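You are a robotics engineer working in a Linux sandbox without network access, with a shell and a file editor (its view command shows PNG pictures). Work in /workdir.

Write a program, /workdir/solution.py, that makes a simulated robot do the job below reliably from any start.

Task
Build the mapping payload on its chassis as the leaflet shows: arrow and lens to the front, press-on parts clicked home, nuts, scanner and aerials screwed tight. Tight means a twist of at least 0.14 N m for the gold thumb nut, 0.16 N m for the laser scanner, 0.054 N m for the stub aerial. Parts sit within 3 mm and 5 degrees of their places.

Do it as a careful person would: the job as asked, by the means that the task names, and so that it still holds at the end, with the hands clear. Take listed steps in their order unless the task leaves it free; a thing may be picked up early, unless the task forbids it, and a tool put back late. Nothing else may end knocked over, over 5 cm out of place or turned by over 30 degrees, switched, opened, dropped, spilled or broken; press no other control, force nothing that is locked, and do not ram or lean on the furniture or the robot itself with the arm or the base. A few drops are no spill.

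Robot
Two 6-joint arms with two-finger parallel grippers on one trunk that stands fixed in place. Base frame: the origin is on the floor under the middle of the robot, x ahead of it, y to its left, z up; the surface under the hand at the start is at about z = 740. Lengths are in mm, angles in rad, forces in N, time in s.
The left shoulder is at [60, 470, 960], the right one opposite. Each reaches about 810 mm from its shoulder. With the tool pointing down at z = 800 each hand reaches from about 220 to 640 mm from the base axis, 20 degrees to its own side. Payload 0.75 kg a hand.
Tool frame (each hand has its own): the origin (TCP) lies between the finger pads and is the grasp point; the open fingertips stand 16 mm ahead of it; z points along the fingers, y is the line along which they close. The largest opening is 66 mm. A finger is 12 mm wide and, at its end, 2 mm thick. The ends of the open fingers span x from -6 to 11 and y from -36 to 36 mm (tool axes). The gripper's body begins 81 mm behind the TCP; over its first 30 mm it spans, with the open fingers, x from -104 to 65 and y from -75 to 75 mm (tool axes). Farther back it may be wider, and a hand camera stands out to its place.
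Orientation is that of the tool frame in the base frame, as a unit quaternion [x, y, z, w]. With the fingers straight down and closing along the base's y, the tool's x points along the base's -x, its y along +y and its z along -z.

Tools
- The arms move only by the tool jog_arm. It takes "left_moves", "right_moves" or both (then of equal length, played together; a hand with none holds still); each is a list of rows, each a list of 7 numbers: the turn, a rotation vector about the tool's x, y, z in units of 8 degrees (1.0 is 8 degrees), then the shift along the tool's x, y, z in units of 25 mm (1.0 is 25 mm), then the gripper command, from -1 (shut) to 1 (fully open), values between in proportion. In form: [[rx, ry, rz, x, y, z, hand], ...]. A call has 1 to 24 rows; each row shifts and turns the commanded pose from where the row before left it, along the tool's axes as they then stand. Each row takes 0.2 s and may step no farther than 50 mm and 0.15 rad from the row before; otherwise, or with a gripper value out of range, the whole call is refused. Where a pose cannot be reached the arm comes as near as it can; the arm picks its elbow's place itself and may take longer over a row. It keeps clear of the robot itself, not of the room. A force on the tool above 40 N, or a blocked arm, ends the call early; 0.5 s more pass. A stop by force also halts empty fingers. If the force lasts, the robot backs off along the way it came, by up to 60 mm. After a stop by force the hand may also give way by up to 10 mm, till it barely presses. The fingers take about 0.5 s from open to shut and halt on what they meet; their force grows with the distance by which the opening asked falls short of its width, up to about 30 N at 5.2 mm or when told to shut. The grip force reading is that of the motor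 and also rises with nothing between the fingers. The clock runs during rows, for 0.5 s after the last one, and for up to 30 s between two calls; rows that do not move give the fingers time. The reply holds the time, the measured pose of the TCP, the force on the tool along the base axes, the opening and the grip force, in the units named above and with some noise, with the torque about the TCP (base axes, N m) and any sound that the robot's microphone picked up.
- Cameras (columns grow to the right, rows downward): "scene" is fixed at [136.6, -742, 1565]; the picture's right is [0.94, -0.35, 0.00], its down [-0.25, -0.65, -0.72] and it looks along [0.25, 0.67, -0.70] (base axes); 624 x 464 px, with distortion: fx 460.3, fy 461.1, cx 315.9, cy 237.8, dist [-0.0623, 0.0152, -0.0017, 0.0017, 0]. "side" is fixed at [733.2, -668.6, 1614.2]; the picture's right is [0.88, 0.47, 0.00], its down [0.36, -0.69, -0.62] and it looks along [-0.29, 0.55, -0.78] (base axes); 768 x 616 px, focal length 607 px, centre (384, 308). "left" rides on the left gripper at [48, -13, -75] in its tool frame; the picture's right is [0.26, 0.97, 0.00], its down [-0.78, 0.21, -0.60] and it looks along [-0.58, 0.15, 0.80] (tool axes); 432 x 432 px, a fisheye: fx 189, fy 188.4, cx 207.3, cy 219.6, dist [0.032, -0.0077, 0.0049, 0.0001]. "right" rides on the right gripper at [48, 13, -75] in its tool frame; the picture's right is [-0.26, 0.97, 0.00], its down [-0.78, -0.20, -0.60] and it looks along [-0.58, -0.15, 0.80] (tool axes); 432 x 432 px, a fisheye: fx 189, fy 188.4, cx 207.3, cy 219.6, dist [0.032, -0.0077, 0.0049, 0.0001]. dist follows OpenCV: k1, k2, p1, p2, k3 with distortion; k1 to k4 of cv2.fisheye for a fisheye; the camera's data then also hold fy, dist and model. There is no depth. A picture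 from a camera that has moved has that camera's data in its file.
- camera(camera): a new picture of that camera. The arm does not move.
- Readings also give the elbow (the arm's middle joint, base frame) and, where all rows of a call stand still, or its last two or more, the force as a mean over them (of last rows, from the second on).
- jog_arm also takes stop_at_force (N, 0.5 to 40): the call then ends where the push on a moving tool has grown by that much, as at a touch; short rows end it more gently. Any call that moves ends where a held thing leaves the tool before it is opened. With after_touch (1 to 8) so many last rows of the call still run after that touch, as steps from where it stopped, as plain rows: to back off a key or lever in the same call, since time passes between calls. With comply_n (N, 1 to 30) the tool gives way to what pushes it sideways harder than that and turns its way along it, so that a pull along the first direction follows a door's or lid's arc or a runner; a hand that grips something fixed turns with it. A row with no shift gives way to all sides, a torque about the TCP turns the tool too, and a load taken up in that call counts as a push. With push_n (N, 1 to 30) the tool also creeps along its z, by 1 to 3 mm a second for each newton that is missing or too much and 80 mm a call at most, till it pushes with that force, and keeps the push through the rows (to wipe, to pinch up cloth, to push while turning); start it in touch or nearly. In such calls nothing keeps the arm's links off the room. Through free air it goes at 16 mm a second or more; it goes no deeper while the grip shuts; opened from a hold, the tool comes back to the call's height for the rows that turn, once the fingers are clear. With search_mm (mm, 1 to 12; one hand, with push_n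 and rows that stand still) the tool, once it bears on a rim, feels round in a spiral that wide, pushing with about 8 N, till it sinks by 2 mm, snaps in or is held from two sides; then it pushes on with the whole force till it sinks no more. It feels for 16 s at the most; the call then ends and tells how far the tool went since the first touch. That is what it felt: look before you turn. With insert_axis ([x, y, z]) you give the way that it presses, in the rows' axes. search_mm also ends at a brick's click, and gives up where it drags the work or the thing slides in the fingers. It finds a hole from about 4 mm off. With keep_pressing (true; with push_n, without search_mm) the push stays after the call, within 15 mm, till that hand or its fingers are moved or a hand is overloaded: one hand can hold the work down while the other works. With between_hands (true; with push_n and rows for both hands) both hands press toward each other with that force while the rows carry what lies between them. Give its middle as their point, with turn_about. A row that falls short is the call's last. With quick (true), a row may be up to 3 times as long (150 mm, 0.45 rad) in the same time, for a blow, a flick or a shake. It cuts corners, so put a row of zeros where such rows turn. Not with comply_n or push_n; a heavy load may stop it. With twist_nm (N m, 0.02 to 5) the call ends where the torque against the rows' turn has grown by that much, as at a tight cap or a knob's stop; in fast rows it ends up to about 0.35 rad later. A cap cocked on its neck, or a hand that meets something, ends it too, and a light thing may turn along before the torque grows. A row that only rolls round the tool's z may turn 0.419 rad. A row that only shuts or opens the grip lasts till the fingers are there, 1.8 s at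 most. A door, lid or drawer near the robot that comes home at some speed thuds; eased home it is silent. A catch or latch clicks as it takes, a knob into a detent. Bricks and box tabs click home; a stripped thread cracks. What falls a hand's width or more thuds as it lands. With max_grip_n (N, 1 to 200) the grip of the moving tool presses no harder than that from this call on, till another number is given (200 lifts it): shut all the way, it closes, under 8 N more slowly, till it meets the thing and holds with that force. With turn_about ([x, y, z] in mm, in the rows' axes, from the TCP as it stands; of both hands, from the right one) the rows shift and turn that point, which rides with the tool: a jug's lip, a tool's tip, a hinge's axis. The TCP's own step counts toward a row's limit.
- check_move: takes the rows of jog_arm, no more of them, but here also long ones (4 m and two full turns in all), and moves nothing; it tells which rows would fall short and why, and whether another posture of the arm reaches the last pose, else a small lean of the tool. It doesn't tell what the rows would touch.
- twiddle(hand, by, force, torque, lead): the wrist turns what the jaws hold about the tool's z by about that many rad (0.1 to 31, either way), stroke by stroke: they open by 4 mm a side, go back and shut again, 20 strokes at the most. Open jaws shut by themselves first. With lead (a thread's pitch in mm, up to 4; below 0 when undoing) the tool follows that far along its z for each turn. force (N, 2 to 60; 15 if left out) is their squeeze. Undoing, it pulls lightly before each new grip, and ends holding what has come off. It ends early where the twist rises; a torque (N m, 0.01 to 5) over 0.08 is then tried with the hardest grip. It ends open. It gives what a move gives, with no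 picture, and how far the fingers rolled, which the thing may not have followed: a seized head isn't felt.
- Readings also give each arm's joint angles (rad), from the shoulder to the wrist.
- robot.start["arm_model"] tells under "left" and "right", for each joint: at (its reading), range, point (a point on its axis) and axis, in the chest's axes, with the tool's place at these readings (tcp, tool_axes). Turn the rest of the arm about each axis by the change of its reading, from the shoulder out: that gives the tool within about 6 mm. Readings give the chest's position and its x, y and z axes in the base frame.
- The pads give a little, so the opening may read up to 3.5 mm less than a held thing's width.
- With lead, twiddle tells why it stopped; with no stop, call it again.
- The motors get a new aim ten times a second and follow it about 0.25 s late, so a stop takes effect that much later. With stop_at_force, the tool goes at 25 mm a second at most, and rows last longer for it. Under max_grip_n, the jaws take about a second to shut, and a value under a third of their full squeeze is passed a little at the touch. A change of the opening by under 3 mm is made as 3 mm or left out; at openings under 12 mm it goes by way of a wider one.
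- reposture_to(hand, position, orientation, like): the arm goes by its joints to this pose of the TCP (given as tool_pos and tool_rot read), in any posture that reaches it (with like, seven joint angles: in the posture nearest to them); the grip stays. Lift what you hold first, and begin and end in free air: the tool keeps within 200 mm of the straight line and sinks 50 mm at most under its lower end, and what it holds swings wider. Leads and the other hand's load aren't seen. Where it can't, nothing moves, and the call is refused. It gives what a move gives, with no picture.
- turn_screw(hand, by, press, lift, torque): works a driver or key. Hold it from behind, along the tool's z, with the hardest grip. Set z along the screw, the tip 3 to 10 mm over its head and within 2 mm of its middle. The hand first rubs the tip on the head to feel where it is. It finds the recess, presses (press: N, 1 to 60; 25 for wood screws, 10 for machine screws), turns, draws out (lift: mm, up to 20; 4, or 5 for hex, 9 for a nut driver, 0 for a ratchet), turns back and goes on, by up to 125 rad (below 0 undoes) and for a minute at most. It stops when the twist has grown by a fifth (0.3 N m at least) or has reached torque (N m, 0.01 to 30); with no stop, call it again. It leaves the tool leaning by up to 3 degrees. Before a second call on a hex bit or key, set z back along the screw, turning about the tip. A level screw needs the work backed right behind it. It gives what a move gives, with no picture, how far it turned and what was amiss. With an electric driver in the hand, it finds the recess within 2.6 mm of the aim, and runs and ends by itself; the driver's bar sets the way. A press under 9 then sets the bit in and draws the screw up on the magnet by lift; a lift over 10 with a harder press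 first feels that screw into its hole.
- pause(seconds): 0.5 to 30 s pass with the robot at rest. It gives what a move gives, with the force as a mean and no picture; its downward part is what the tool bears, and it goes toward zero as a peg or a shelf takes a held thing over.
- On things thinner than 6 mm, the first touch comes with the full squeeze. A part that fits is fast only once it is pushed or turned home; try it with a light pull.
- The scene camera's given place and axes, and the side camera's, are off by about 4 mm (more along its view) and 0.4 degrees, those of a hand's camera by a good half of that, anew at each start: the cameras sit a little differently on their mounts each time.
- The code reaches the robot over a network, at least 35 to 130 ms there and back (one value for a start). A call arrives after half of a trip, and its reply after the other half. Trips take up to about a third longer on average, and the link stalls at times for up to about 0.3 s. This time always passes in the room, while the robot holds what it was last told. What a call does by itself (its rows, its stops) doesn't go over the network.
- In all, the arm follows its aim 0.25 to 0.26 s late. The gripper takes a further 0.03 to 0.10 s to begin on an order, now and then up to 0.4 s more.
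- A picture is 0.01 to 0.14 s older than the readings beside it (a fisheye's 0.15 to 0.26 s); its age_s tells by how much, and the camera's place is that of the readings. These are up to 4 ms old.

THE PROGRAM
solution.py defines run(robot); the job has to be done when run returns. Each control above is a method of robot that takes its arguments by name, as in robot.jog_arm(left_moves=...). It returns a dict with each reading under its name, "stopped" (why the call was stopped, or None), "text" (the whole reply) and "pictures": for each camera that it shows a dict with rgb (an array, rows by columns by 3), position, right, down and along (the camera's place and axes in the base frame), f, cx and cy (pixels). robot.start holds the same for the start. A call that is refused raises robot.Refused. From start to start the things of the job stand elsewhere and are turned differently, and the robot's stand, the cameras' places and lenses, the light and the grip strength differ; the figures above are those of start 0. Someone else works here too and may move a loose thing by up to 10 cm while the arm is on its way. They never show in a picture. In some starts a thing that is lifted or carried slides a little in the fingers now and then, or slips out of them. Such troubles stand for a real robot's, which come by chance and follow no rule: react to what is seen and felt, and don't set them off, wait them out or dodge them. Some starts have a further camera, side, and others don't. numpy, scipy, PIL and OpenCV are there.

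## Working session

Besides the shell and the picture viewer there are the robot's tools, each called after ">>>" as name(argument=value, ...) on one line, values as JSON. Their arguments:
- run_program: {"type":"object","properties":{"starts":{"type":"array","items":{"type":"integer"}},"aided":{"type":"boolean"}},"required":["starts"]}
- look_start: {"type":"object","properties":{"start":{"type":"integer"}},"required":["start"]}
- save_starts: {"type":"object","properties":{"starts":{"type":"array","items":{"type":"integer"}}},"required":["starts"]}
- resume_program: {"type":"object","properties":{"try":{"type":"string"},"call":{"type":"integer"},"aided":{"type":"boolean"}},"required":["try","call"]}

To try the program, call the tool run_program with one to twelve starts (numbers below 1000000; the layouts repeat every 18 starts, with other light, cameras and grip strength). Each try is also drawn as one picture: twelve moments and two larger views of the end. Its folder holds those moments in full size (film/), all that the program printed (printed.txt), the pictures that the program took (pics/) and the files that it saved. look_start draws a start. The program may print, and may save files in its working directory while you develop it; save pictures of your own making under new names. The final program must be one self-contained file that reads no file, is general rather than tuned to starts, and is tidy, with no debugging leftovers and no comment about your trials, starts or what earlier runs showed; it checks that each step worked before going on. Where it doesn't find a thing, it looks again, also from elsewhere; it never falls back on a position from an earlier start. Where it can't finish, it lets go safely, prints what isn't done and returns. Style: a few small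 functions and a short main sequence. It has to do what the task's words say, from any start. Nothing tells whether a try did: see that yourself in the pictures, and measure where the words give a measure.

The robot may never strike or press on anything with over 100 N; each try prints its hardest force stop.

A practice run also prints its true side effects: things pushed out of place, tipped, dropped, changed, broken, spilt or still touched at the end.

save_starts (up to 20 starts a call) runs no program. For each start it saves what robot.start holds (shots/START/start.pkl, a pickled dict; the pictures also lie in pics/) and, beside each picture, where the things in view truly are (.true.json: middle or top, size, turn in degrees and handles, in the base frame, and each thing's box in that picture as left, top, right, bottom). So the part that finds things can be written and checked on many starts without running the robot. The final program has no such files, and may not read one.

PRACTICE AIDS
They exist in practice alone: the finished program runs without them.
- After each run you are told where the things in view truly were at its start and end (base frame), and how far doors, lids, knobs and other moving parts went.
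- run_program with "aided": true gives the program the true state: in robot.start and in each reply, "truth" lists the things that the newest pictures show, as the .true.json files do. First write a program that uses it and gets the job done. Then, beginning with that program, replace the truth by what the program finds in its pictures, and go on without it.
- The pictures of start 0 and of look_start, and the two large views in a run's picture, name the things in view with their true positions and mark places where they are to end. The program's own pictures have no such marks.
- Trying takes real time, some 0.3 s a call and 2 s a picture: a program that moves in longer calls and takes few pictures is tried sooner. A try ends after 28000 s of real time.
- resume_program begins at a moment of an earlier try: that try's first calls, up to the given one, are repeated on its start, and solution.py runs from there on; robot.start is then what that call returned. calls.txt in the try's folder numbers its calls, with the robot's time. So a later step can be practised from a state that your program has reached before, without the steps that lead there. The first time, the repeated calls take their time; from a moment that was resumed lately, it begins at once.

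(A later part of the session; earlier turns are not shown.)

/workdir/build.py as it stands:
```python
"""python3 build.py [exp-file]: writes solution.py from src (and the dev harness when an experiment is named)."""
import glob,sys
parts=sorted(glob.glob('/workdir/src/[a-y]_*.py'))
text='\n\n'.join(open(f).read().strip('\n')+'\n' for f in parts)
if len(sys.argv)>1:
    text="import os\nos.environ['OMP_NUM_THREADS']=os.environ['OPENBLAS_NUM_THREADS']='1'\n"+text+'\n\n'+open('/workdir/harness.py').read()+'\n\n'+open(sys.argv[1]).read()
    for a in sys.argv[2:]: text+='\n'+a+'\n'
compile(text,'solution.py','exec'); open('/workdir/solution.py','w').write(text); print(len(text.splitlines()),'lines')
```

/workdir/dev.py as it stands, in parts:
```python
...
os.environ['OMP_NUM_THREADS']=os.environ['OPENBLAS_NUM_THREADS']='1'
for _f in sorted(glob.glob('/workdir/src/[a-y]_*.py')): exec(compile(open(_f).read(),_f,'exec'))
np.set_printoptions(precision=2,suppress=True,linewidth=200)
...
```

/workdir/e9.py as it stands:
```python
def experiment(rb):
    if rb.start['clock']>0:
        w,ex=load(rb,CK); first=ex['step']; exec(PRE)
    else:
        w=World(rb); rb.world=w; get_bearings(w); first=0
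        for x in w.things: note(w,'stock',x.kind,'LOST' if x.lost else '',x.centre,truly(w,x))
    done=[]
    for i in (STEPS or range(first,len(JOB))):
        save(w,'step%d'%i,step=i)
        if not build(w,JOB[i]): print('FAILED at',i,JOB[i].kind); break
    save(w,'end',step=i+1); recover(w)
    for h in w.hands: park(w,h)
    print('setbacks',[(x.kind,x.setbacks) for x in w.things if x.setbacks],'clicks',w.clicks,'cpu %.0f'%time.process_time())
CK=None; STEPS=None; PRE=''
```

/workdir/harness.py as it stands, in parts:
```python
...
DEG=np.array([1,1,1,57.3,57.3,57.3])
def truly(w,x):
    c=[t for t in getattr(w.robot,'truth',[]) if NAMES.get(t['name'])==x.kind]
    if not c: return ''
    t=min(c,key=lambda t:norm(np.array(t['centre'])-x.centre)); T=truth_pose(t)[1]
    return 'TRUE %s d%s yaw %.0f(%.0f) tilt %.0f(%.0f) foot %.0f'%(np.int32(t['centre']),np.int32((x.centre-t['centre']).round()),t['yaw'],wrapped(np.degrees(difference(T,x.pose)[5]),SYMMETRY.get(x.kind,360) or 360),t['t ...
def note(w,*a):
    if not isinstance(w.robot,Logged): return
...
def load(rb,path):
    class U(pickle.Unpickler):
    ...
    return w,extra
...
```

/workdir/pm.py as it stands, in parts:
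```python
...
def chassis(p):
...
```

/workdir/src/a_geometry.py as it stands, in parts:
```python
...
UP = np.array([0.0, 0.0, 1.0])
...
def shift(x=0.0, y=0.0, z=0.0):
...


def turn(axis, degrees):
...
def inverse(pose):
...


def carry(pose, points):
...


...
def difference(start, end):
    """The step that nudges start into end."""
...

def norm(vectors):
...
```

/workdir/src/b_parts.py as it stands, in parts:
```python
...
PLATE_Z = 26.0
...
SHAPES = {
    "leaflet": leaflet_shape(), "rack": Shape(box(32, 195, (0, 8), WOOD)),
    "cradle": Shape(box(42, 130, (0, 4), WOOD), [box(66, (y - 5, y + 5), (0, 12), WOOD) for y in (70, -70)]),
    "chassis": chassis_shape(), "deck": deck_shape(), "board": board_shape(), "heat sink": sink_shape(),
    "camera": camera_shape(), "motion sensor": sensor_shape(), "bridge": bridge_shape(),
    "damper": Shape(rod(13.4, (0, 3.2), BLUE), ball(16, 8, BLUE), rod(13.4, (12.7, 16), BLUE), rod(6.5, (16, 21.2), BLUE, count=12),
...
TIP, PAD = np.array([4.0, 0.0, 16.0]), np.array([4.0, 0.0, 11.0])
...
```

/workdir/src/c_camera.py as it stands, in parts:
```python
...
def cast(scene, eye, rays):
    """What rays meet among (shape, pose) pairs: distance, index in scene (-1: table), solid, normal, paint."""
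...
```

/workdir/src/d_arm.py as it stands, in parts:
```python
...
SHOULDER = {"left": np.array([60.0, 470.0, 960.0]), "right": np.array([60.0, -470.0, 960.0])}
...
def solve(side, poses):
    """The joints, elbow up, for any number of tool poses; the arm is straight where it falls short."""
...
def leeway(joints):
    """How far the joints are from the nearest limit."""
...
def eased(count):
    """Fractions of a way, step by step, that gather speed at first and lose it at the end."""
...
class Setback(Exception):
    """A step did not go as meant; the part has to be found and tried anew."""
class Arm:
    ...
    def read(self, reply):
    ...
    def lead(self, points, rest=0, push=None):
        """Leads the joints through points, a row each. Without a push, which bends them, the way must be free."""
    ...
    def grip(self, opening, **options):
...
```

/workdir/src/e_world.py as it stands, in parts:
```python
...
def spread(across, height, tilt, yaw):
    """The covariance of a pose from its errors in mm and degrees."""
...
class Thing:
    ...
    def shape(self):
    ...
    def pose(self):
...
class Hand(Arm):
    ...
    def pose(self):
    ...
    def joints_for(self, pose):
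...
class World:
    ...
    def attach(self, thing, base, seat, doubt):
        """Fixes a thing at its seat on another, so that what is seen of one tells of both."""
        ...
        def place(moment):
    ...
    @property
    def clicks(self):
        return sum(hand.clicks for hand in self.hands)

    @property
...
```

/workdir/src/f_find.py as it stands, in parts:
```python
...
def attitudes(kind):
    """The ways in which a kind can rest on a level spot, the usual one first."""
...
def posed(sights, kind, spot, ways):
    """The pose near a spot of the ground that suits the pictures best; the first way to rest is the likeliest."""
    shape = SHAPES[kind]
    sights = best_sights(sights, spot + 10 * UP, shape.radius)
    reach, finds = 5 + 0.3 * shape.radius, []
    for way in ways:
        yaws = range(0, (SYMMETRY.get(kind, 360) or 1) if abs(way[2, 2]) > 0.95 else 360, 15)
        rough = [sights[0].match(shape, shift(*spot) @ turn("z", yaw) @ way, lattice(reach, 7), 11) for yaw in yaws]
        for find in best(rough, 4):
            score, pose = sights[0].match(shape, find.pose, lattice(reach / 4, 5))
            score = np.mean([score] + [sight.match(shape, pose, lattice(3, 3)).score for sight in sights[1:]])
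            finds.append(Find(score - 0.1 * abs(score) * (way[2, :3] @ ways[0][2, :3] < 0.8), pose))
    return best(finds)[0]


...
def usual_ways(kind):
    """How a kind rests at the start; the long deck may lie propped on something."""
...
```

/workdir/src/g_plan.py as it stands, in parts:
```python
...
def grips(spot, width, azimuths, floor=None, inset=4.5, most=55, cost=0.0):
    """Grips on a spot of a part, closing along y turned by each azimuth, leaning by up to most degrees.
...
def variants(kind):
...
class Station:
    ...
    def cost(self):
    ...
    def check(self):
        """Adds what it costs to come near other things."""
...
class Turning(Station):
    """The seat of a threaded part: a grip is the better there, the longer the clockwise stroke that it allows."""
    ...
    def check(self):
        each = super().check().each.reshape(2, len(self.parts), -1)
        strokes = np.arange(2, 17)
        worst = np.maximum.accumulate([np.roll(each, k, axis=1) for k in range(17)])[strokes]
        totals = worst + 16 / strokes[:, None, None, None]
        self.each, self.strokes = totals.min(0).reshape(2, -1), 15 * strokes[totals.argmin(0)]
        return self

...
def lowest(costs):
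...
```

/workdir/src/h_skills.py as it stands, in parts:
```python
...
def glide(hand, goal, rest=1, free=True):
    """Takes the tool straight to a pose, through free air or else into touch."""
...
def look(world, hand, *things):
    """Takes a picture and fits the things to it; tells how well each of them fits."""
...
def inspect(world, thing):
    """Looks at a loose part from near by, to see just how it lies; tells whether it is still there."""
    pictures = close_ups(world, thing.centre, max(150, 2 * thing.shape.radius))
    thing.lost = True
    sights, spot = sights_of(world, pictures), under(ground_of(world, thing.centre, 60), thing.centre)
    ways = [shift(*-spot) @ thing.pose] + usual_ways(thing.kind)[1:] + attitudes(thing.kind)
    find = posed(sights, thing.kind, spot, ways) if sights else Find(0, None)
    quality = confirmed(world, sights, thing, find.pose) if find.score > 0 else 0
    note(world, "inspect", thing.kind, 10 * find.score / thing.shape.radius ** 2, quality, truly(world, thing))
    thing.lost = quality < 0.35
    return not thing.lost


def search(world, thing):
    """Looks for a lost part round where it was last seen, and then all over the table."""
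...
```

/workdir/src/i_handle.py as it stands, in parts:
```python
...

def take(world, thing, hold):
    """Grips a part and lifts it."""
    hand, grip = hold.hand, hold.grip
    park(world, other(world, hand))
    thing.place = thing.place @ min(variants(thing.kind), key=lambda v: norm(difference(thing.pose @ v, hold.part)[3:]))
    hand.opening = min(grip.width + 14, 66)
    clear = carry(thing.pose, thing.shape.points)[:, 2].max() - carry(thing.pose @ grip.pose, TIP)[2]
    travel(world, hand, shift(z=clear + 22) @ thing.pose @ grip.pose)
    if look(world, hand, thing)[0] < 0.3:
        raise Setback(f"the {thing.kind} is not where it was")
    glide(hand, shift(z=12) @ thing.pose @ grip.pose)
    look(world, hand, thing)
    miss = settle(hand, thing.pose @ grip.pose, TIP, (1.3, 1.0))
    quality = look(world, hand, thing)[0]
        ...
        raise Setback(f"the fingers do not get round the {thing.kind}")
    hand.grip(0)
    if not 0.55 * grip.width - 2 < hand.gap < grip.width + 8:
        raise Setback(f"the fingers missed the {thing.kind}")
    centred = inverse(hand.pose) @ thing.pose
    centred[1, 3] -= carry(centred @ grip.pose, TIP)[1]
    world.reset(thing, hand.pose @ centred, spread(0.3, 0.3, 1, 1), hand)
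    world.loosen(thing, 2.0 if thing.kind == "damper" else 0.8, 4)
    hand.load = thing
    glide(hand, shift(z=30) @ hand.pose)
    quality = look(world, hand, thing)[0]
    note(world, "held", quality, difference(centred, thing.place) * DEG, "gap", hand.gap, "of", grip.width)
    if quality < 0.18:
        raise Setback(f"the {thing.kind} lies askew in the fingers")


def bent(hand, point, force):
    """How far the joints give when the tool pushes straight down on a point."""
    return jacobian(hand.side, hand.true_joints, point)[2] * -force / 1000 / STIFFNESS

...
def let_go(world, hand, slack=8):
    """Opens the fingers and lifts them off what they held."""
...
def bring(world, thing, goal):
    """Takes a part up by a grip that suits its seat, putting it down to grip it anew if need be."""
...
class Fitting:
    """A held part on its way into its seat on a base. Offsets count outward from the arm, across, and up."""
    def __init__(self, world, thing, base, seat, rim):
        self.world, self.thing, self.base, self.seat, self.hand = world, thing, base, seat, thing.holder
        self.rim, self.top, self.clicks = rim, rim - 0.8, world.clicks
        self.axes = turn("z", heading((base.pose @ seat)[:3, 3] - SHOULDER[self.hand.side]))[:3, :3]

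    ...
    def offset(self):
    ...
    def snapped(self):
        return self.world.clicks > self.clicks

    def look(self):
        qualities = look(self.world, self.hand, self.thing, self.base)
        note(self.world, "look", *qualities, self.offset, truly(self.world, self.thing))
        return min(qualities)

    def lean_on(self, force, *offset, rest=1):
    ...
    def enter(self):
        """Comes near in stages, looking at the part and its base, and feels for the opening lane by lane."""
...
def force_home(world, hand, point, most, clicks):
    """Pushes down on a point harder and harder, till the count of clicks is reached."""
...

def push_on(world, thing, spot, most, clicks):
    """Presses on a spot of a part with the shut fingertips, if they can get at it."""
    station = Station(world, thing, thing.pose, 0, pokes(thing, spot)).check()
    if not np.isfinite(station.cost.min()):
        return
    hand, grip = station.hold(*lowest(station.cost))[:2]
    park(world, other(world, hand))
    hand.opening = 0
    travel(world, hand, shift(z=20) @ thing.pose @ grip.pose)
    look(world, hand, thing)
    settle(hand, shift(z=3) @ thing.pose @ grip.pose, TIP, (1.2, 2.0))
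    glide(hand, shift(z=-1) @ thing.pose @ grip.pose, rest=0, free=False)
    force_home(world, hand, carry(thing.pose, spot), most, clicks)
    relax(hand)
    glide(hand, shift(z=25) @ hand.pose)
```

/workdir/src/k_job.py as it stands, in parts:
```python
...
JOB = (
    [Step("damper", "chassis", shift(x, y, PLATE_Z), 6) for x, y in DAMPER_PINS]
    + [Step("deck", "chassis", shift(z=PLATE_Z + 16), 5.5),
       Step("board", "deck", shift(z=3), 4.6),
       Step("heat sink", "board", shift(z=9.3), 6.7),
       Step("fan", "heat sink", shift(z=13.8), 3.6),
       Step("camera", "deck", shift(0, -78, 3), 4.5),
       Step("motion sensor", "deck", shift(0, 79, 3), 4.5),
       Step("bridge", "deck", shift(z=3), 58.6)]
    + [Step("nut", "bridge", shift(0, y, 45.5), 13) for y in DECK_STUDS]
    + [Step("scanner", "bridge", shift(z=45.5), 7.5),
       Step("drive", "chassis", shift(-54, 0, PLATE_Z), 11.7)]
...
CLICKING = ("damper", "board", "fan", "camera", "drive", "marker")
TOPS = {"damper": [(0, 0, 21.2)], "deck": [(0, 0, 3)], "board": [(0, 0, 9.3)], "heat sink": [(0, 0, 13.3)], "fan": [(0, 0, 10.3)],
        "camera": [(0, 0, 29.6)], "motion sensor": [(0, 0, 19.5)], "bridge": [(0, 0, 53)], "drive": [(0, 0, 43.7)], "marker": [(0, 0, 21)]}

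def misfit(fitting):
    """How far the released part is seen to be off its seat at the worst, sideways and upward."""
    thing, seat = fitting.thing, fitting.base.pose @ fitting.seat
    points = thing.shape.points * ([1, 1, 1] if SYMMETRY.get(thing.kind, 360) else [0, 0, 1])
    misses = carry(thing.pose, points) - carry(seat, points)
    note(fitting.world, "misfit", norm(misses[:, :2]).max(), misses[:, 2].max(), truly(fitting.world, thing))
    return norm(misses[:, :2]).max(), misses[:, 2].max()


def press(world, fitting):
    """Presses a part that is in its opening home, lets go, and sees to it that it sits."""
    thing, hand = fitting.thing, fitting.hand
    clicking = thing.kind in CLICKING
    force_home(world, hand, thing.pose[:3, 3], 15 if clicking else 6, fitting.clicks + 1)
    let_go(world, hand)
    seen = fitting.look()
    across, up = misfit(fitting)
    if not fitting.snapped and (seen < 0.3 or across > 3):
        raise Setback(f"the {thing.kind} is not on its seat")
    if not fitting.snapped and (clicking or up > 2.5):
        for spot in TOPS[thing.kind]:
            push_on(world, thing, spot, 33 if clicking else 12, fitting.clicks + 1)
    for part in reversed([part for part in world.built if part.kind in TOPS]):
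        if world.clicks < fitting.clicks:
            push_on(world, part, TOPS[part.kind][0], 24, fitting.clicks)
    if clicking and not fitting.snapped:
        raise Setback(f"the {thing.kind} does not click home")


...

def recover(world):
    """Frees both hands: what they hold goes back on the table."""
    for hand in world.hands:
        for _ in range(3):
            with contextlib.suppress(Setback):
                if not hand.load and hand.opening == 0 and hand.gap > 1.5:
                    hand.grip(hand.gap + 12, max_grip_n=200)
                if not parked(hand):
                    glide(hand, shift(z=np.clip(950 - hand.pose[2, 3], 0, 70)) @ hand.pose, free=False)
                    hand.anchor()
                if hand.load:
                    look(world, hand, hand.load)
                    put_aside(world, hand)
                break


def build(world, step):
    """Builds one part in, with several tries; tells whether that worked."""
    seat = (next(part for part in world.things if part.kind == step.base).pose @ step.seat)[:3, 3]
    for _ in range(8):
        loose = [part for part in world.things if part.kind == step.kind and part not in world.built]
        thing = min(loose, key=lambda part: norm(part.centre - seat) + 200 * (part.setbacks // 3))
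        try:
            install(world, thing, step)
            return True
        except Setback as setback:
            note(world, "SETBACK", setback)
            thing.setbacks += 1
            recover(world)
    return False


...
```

```bash
cd /workdir && cat > ed.py <<'EOF'
def sub(f,a,b,n=1):
    p='/workdir/src/'+f+'.py'; t=open(p).read(); assert t.count(a)>=1 and (n==0 or t.count(a)==n),(f,t.count(a),a[:60]); open(p,'w').write(t.replace(a,b))
EOF
python3 - <<'EOF'
from ed import sub
sub('g_plan','''        each = super().check().each.reshape(2, len(self.parts), -1)
        strokes = np.arange(2, 17)
''','''        each = super().check().each.reshape(2, len(self.parts), -1)
        joints = np.array([solve(side, self.tools) for side in SHOULDER]).reshape(*each.shape, 6)
        steps = np.abs(joints - np.roll(joints, 1, axis=1))
        each += np.where(steps.max(-1) < 0.75, steps @ [8, 8, 4, 3, 3, 0], np.inf)
        strokes = np.arange(2, 17)
''')
sub('h_skills','''    ways = [shift(*-spot) @ thing.pose] + usual_ways(thing.kind)[1:] + attitudes(thing.kind)
''','''    ways = [shift(*-spot) @ thing.pose] + usual_ways(thing.kind) + attitudes(thing.kind)[1:] * (thing.setbacks > 0)
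''')
sub('f_find','score - 0.1 * abs(score) * (way','score - 0.4 * shape.radius ** 2 * (way')
sub('i_handle','''def take(world, thing, hold):
    """Grips a part and lifts it."""''','''def grasp(world, thing, hold):
    """Shuts the fingers on a part."""''')
sub('i_handle','''    hand.load = thing
    glide(hand, shift(z=30) @ hand.pose)
    quality = look(world, hand, thing)[0]
    note(world, "held", quality, difference(centred, thing.place) * DEG, "gap", hand.gap, "of", grip.width)
''','''    hand.load = thing


def take(world, thing, hold):
    """Grips a part and lifts it."""
    hand = hold.hand
    grasp(world, thing, hold)
    glide(hand, shift(z=30) @ hand.pose)
    quality = look(world, hand, thing)[0]
    note(world, "held", quality, difference(inverse(hold.grip.pose), thing.place) * DEG, "gap", hand.gap, "of", hold.grip.width)
''')
sub('i_handle','''        self.rim, self.top, self.clicks = rim, rim - 0.8, world.clicks
''','''        self.rim, self.top = rim, rim - 0.8
''')
sub('i_handle','return self.world.clicks > self.clicks','return self.world.clicks > 0')
sub('i_handle','''        qualities = look(self.world, self.hand, self.thing, self.base)
        note(self.world, "look", *qualities, self.offset, truly(self.world, self.thing))
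        return min(qualities)
''','''        """Looks at the part and at what it goes on; tells how well the part is seen."""
        qualities = look(self.world, self.hand, *dict.fromkeys([self.world.chassis, self.base, self.thing]))
        note(self.world, "look", *qualities, self.offset, truly(self.world, self.thing))
        return qualities[-1]
''')
sub('e_world','''    def clicks(self):
        return''','''    def clicks(self):
        """The parts that have snapped home since the step began, less those that popped out."""
        return''')
EOF
cat > src/j_screw.py <<'EOF'
# ----------------------------------------------------------------------------
# Screwing: strokes about the upright axis of the thread, with the tool leaning as need be
# ----------------------------------------------------------------------------

Thread = collections.namedtuple("Thread", "pitch turns twist squeeze")
THREADS = {"nut": Thread(0.8, 6, 0.14, 200), "scanner": Thread(1.27, 4, 0.16, 14), "aerial": Thread(0.7, 3, 0.054, 200)}


def about(point, degrees):
    return shift(*point) @ turn("z", degrees) @ shift(*-point)


def swing(hand, tool, pivot, start, end, push=None):
    """Turns a tool pose about an upright axis from one angle to another."""
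    angles = start + (end - start) * eased(int(abs(end - start) / 7.4) + 4)
    path = np.array([hand.joints_for(about(pivot, angle) @ tool) for angle in angles])
    if np.abs(np.diff([hand.joints, *path], axis=0)).max() > 1:
        raise Setback(f"the {hand.side} wrist cannot turn that far")
    hand.lead(path, 0, push)


def twist(hand):
    """The torque against a clockwise turn about the upright, as the wrist feels it."""
    return hand.torque @ hand.pose[:3, 2] / hand.pose[2, 2]


def regrip(fitting, hold, stroke, width, looking):
    """Opens the fingers, takes them back by a stroke and shuts them on the part again."""
    world, thing, hand = fitting.world, fitting.thing, fitting.hand
    hand.grip(width + 10)
    swing(hand, thing.pose @ hold.grip.pose, thing.pose[:3, 3], -stroke, 0)
    world.doubt[thing.slot, thing.slot] += spread(0, 0.3, 0, 0)
    if looking and fitting.look() < 0.2:
        raise Setback(f"the {thing.kind} has left its thread")
    note(world, "regrip", carry(hand.pose, TIP) - carry(thing.pose @ hold.grip.pose, TIP))
    if norm(carry(hand.pose, TIP) - carry(thing.pose @ hold.grip.pose, TIP)) > 1.5:
        glide(hand, thing.pose @ hold.grip.pose)
    hand.grip(0, max_grip_n=THREADS[thing.kind].squeeze)
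    if abs(hand.gap - width) > 4:
        raise Setback(f"the fingers missed the {thing.kind}")


def screw(fitting, hold):
    """Turns a part that stands on its thread, stroke by stroke, till it is tight and the pads slip on it."""
    world, thing, hand, thread = fitting.world, fitting.thing, fitting.hand, THREADS[fitting.thing.kind]
    world.attach(thing, fitting.base, shift(z=fitting.offset[2]) @ fitting.seat, spread(0.3, 1.0, 0.5, 0.1))
    hand.load, width, twists, turns, firm = None, hand.gap, [], 0, 0
    while True:
        stroke, tool, pivot = min(hold.stroke, 90) if firm else hold.stroke, hand.pose, thing.pose[:3, 3]
        swing(hand, tool, pivot, 0, -stroke, bent(hand, pivot, 3 if turns < 1 else 0.5))
        if hand.stopped:
            raise Setback(f"the {hand.side} arm was held up")
        turns += stroke / 360
        twists.append(twist(hand))
        rise = twists[-1] - np.median(twists[:max(len(twists) // 2, 1)])
        firm = firm + 1 if rise > 1.1 * thread.twist and turns > thread.turns - 1 else 0
        note(world, "stroke", turns, "twist", twists[-1], rise, "lag", (hand.joints - hand.aim)[5] * 1e3, difference(about(pivot, -stroke) @ tool, hand.pose) * DEG, hand.force, hand.gap)
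        if firm > 1 and turns > thread.turns + 0.3 or turns > thread.turns + 2.5:
            break
        thing.place = shift(z=-np.clip(fitting.offset[2], 0, thread.pitch * stroke / 360)) @ thing.place
        regrip(fitting, hold, stroke, width, len(twists) % 2)
    hand.grip(width + 10, max_grip_n=200)
    let_go(world, hand, 0)
    if fitting.look() < 0.2 or fitting.offset[2] > (2.5 if firm else 1.2):
        raise Setback(f"the {thing.kind} does not get tight")
EOF
python3 - <<'EOF'
import sys; sys.path.insert(0,'/workdir')
from ed import sub
sub('k_job','shift(z=PLATE_Z + 16), 5.5','shift(z=PLATE_Z + 17), 5.8')
sub('k_job','"deck", shift(z=3), 4.6','"deck", shift(z=3.3), 4.6')
sub('k_job','shift(z=9.3), 6.7','shift(z=9.5), 6.7')
sub('k_job','shift(z=13.8), 3.6','shift(z=14), 4')
sub('k_job','shift(0, -78, 3)','shift(0, -78, 3.3)')
sub('k_job','shift(0, 79, 3)','shift(0, 79, 3.3)')
sub('k_job','shift(z=3), 58.6','shift(z=3.3), 58.6')
sub('k_job','shift(0, y, 45.5), 13','shift(0, y, 46), 13')
sub('k_job','shift(z=45.5), 7.5','shift(z=46), 7.5')
t=open('/workdir/src/k_job.py').read()
a=t.index('def press('); b=t.index('def recover(')
t=t[:a]+'''def press(fitting):
    """Presses a part that is in its opening home, lets go, and sees to it that it sits."""
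    world, thing, hand = fitting.world, fitting.thing, fitting.hand
    clicking = thing.kind in CLICKING
    force_home(world, hand, thing.pose[:3, 3], 15 if clicking else 6, 1)
    let_go(world, hand)
    seen = fitting.look()
    across, up = misfit(fitting)
    if not (clicking and fitting.snapped) and (seen < 0.25 or across > 3):
        raise Setback(f"the {thing.kind} is not on its seat")
    if not fitting.snapped if clicking else up > 2.5:
        push_on(world, thing, 33 if clicking else 12, 1)
    for part in reversed([part for part in world.built if part.kind in CLICKING]):
        if world.clicks < 0:
            push_on(world, part, 24, 0)
    if not fitting.snapped if clicking else up > 2.5:
        raise Setback(f"the {thing.kind} is not yet home")


def in_opening(thing, seat, rim):
    """Whether a part already stands in its opening, the right way round."""
    misses = np.array([difference(seat @ variant, thing.pose) for variant in variants(thing.kind)])
    return norm(misses[0, :2]) < 3 and -3 < misses[0, 2] < min(rim, 9) and norm(misses[:, 3:]).min() < 0.2


def install(world, thing, step):
    base = next(part for part in world.things if part.kind == step.base)
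    if thing.lost or not inspect(world, thing):
        search(world, thing)
    goal = (Turning if step.kind in THREADS else Station)(world, thing, base.pose @ step.seat, 8).check()
    placed = in_opening(thing, goal.pose, step.rim)
    hold = goal.hold(*lowest(goal.cost)) if placed else bring(world, thing, goal)
    if placed:
        grasp(world, thing, hold, 8)
    fitting = Fitting(world, thing, base, step.seat @ inverse(goal.pose) @ hold.part, step.rim)
    if not placed:
        fitting.enter()
    if step.kind in THREADS:
        screw(fitting, hold)
    else:
        press(fitting)
    world.attach(thing, base, fitting.seat, spread(0.5, 0.6, 0.4, 0.4))
    world.built.append(thing)
    fitting.look()


'''+t[b:]
t=t.replace('''    for _ in range(8):
        loose''','''    for hand in world.hands:
        hand.clicks = 0
    for _ in range(8):
        loose''')
a=t.index('TOPS = {'); b=t.index('\n\n\ndef misfit')
t=t[:a].rstrip('\n')+t[b:]
open('/workdir/src/k_job.py','w').write(t)
sub('i_handle','def grasp(world, thing, hold):','def grasp(world, thing, hold, slack=14):')
sub('i_handle','hand.opening = min(grip.width + 14, 66)','hand.opening = min(grip.width + slack, 66)')
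sub('i_handle','''def push_on(world, thing, spot, most, clicks):
    """Presses on a spot of a part with the shut fingertips, if they can get at it."""
''','''def push_on(world, thing, most, clicks):
    """Presses on the middle of a part with the shut fingertips, if they can get at it."""
    spot = (500 - thing.shape.cast(np.array([0.1, 0.1, 500]), -UP[None])[0][0]) * UP
''')
EOF
cat > t12.py <<'EOF'
from dev import *
class R: pass
w,ex=load(R(),'runs/028_start6/ck_step12.pkl')
for k in SHAPES:
    if k in [s.kind for s in JOB]: print(k,500-SHAPES[k].cast(np.array([.1,.1,500]),-UP[None])[0][0],end='; ')
print()
c0=w.chassis.pose[:3,3].copy(); base={t:t.place.copy() for t in w.built+[w.chassis]}
for h in w.hands: h.errors[:]=0
for t in w.things:
    if t not in base: t.lost=True
for xy in [(455,-150),(455,-50),(455,0),(455,50),(505,-50),(505,0),(505,50),(555,0),(555,-50)]:
    for t,p in base.items(): t.place=shift(xy[0]-c0[0],xy[1]-c0[1],0)@p
    out=[]
    for i in (11,12,13,17,18):
        st=JOB[i]; b=[t for t in w.things if t.kind==st.base][0]; th=[t for t in w.things if t.kind==st.kind][0]
        g=Turning(w,th,b.pose@st.seat,8).check(); h=g.hold(*lowest(g.cost)); T=h.part@h.grip.pose
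        J=np.array([solve(h.hand.side,about(h.part[:3,3],-a)@T) for a in np.linspace(0,h.stroke,20)])
        out.append('%s %s c%.1f l%.0f s%d j5 %.2f lw %.2f'%(st.kind[:3],h.hand.side[0],g.cost.min(),np.degrees(np.arccos(-T[2,2])),h.stroke,J[:,4].min(),leeway(J).min()))
    print(xy,' | '.join(out))
EOF
python3 t12.py
```

```text
deck 2.999999999503018; board 9.299999999509339; heat sink 13.299999999513318; camera 29.599999999529643; motion sensor 19.54999999951957; bridge 52.99999999955298; damper 21.199999999521197; fan 10.349999999510374; nut 12.349999999512363; scanner 50.999999999550994; marker 20.916449395293455; drive 43.69999999954371; aerial 76.99999999957703; 
(455, -150) nut r c1.6 l0 s240 j5 1.11 lw 0.62 | nut r c1.8 l0 s240 j5 1.31 lw 0.37 | sca r c1.5 l0 s240 j5 1.28 lw 0.44 | aer r c2.7 l0 s210 j5 1.45 lw 0.04 | aer r c2.0 l0 s210 j5 1.14 lw 0.40
(455, -50) nut r c1.8 l0 s240 j5 1.28 lw 0.40 | nut l c5.1 l10 s90 j5 1.29 lw 0.13 | sca r c2.1 l0 s240 j5 1.56 lw 0.19 | aer l c13.0 l15 s30 j5 1.19 lw 0.04 | aer r c2.4 l0 s210 j5 1.35 lw 0.15
(455, 0) nut r c2.1 l0 s240 j5 1.43 lw 0.23 | nut l c2.1 l0 s240 j5 1.40 lw 0.22 | sca l c5.6 l20 s90 j5 1.04 lw 0.26 | aer l c5.1 l10 s105 j5 1.18 lw 0.07 | aer r c5.0 l10 s105 j5 1.18 lw 0.04
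(455, 50) nut r c5.5 l10 s75 j5 1.27 lw 0.15 | nut l c1.8 l0 s240 j5 1.26 lw 0.40 | sca l c2.1 l0 s240 j5 1.52 lw 0.15 | aer l c2.4 l0 s195 j5 1.35 lw 0.16 | aer r c10.6 l35 s45 j5 0.54 lw 0.02
(505, -50) nut r c2.1 l0 s240 j5 1.44 lw 0.21 | nut l c7.2 l30 s105 j5 0.72 lw 0.06 | sca r c5.7 l20 s90 j5 1.02 lw 0.28 | aer l c22.9 l45 s30 j5 0.43 lw 0.01 | aer r c5.6 l10 s90 j5 1.23 lw 0.00
(505, 0) nut r c5.2 l10 s90 j5 1.27 lw 0.14 | nut l c5.0 l10 s105 j5 1.28 lw 0.08 | sca r c7.0 l35 s75 j5 0.64 lw 0.26 | aer l c21.6 l20 s30 j5 1.01 lw 0.03 | aer r c12.4 l25 s30 j5 0.85 lw 0.04
(505, 50) nut r c6.9 l30 s75 j5 0.71 lw 0.21 | nut l c2.1 l0 s240 j5 1.41 lw 0.19 | sca l c5.5 l15 s75 j5 1.21 lw 0.23 | aer l c5.9 l10 s90 j5 1.22 lw 0.03 | aer l cinf l55 s30 j5 0.27 lw -0.01
(555, 0) nut r c7.4 l35 s75 j5 0.55 lw 0.18 | nut l c7.2 l30 s75 j5 0.73 lw 0.23 | sca l c8.4 l45 s90 j5 0.45 lw 0.10 | aer l cinf l55 s30 j5 0.13 lw -0.07 | aer l cinf l55 s30 j5 0.55 lw -0.26
(555, -50) nut r c5.5 l15 s90 j5 1.11 lw 0.14 | nut l c8.3 l40 s90 j5 0.52 lw 0.06 | sca r c7.3 l35 s105 j5 0.65 lw 0.13 | aer l cinf l55 s30 j5 0.22 lw -0.10 | aer r c14.3 l50 s30 j5 0.51 lw 0.00
```

```bash
cd /workdir && python3 - <<'EOF'
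from ed import sub
sub('g_plan','''"aerial": grips((0, 0, 32), 13.5, [0]),''','''"aerial": [g for z, width in ((32, 13.5), (48, 10), (58, 9.4), (68, 8.8)) for g in grips((0, 0, z), width, [0], most=60, cost=(z - 32) / 14)],''')
EOF
sed -i 's/for i in (11,12,13,17,18)/for i in (17,18)/; s/out.append(.%s %s c%.1f/out.append(str(h.grip.width)+" "+'"'"'%s %s c%.1f/' t12.py && python3 t12.py | tail -9
```

```text
(455, -150) 13.5 aer r c2.7 l0 s210 j5 1.45 lw 0.04 | 13.5 aer r c2.0 l0 s210 j5 1.14 lw 0.40
(455, -50) 10 aer l c7.4 l25 s75 j5 0.83 lw 0.11 | 13.5 aer r c2.4 l0 s210 j5 1.35 lw 0.15
(455, 0) 13.5 aer l c5.1 l10 s105 j5 1.18 lw 0.07 | 13.5 aer r c5.0 l10 s105 j5 1.18 lw 0.04
(455, 50) 13.5 aer l c2.4 l0 s195 j5 1.35 lw 0.16 | 10 aer r c7.3 l25 s75 j5 0.83 lw 0.12
(505, -50) 10 aer l c9.4 l40 s75 j5 0.47 lw 0.06 | 13.5 aer r c5.6 l10 s90 j5 1.23 lw 0.00
(505, 0) 10 aer l c7.7 l30 s75 j5 0.67 lw 0.19 | 10 aer r c7.6 l30 s90 j5 0.68 lw 0.09
(505, 50) 13.5 aer l c5.9 l10 s90 j5 1.22 lw 0.03 | 9.4 aer r c9.3 l35 s75 j5 0.66 lw 0.01
(555, 0) 8.8 aer l c9.6 l35 s75 j5 0.71 lw 0.01 | 9.4 aer r c9.8 l40 s60 j5 0.51 lw 0.07
(555, -50) 9.4 aer l c12.7 l45 s45 j5 0.48 lw 0.07 | 10 aer r c8.1 l30 s75 j5 0.72 lw 0.10
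```

```bash
cd /workdir && df -h . | tail -1; du -sh runs runs/028_start6 runs/028_start6/pics; python3 build.py e9.py; cat > rep.py <<'EOF'
import glob,sys,re,collections
for run in sorted(glob.glob('/workdir/runs/%s_*'%sys.argv[1]),key=lambda s:int(s.split('start')[-1].split('_')[0])):
    L=open(run+'/notes.txt').read().splitlines(); step='-'; ev=[]
    for l in L:
        m=re.search(r'CHECKPOINT (\w+)',l)
        if m: step=m.group(1).replace('step','')
        n=l.split()[0]
        if 'SETBACK' in l: ev.append('%s@%s:%s'%(step,n,l.split('SETBACK ')[1].replace('the ','')[:34]))
        elif '**' in l and not re.search(r'\*\* snap\s*$',l): ev.append('%s@%s:*%s'%(step,n,'40N' if '40 N' in l else 'left' if 'left the tool' in l else l.split('** ')[1][:24].strip()))
    print(run.split('/')[-1],L[-1].split()[1],open(run+'/printed.txt').read().strip().replace('\n',' ')[-260:]); 
    if ev: print('    ','; '.join(ev[:int(sys.argv[2]) if len(sys.argv)>2 else 9]))
EOF
cat > nt.sh <<'EOF'
#!/bin/bash
# nt.sh run from to [width]
awk -v a=$2 -v b=$3 '$1>=a && $1<=b' /workdir/runs/$1*/notes.txt | grep -v " load " | sed 's/  */ /g; s/\[ /[/g' | cut -c1-${4:-190}
EOF
chmod +x nt.sh
```

```text
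/dev/vda        252G  3.1G   79G   4% /
1.5G	runs
2208 lines
```

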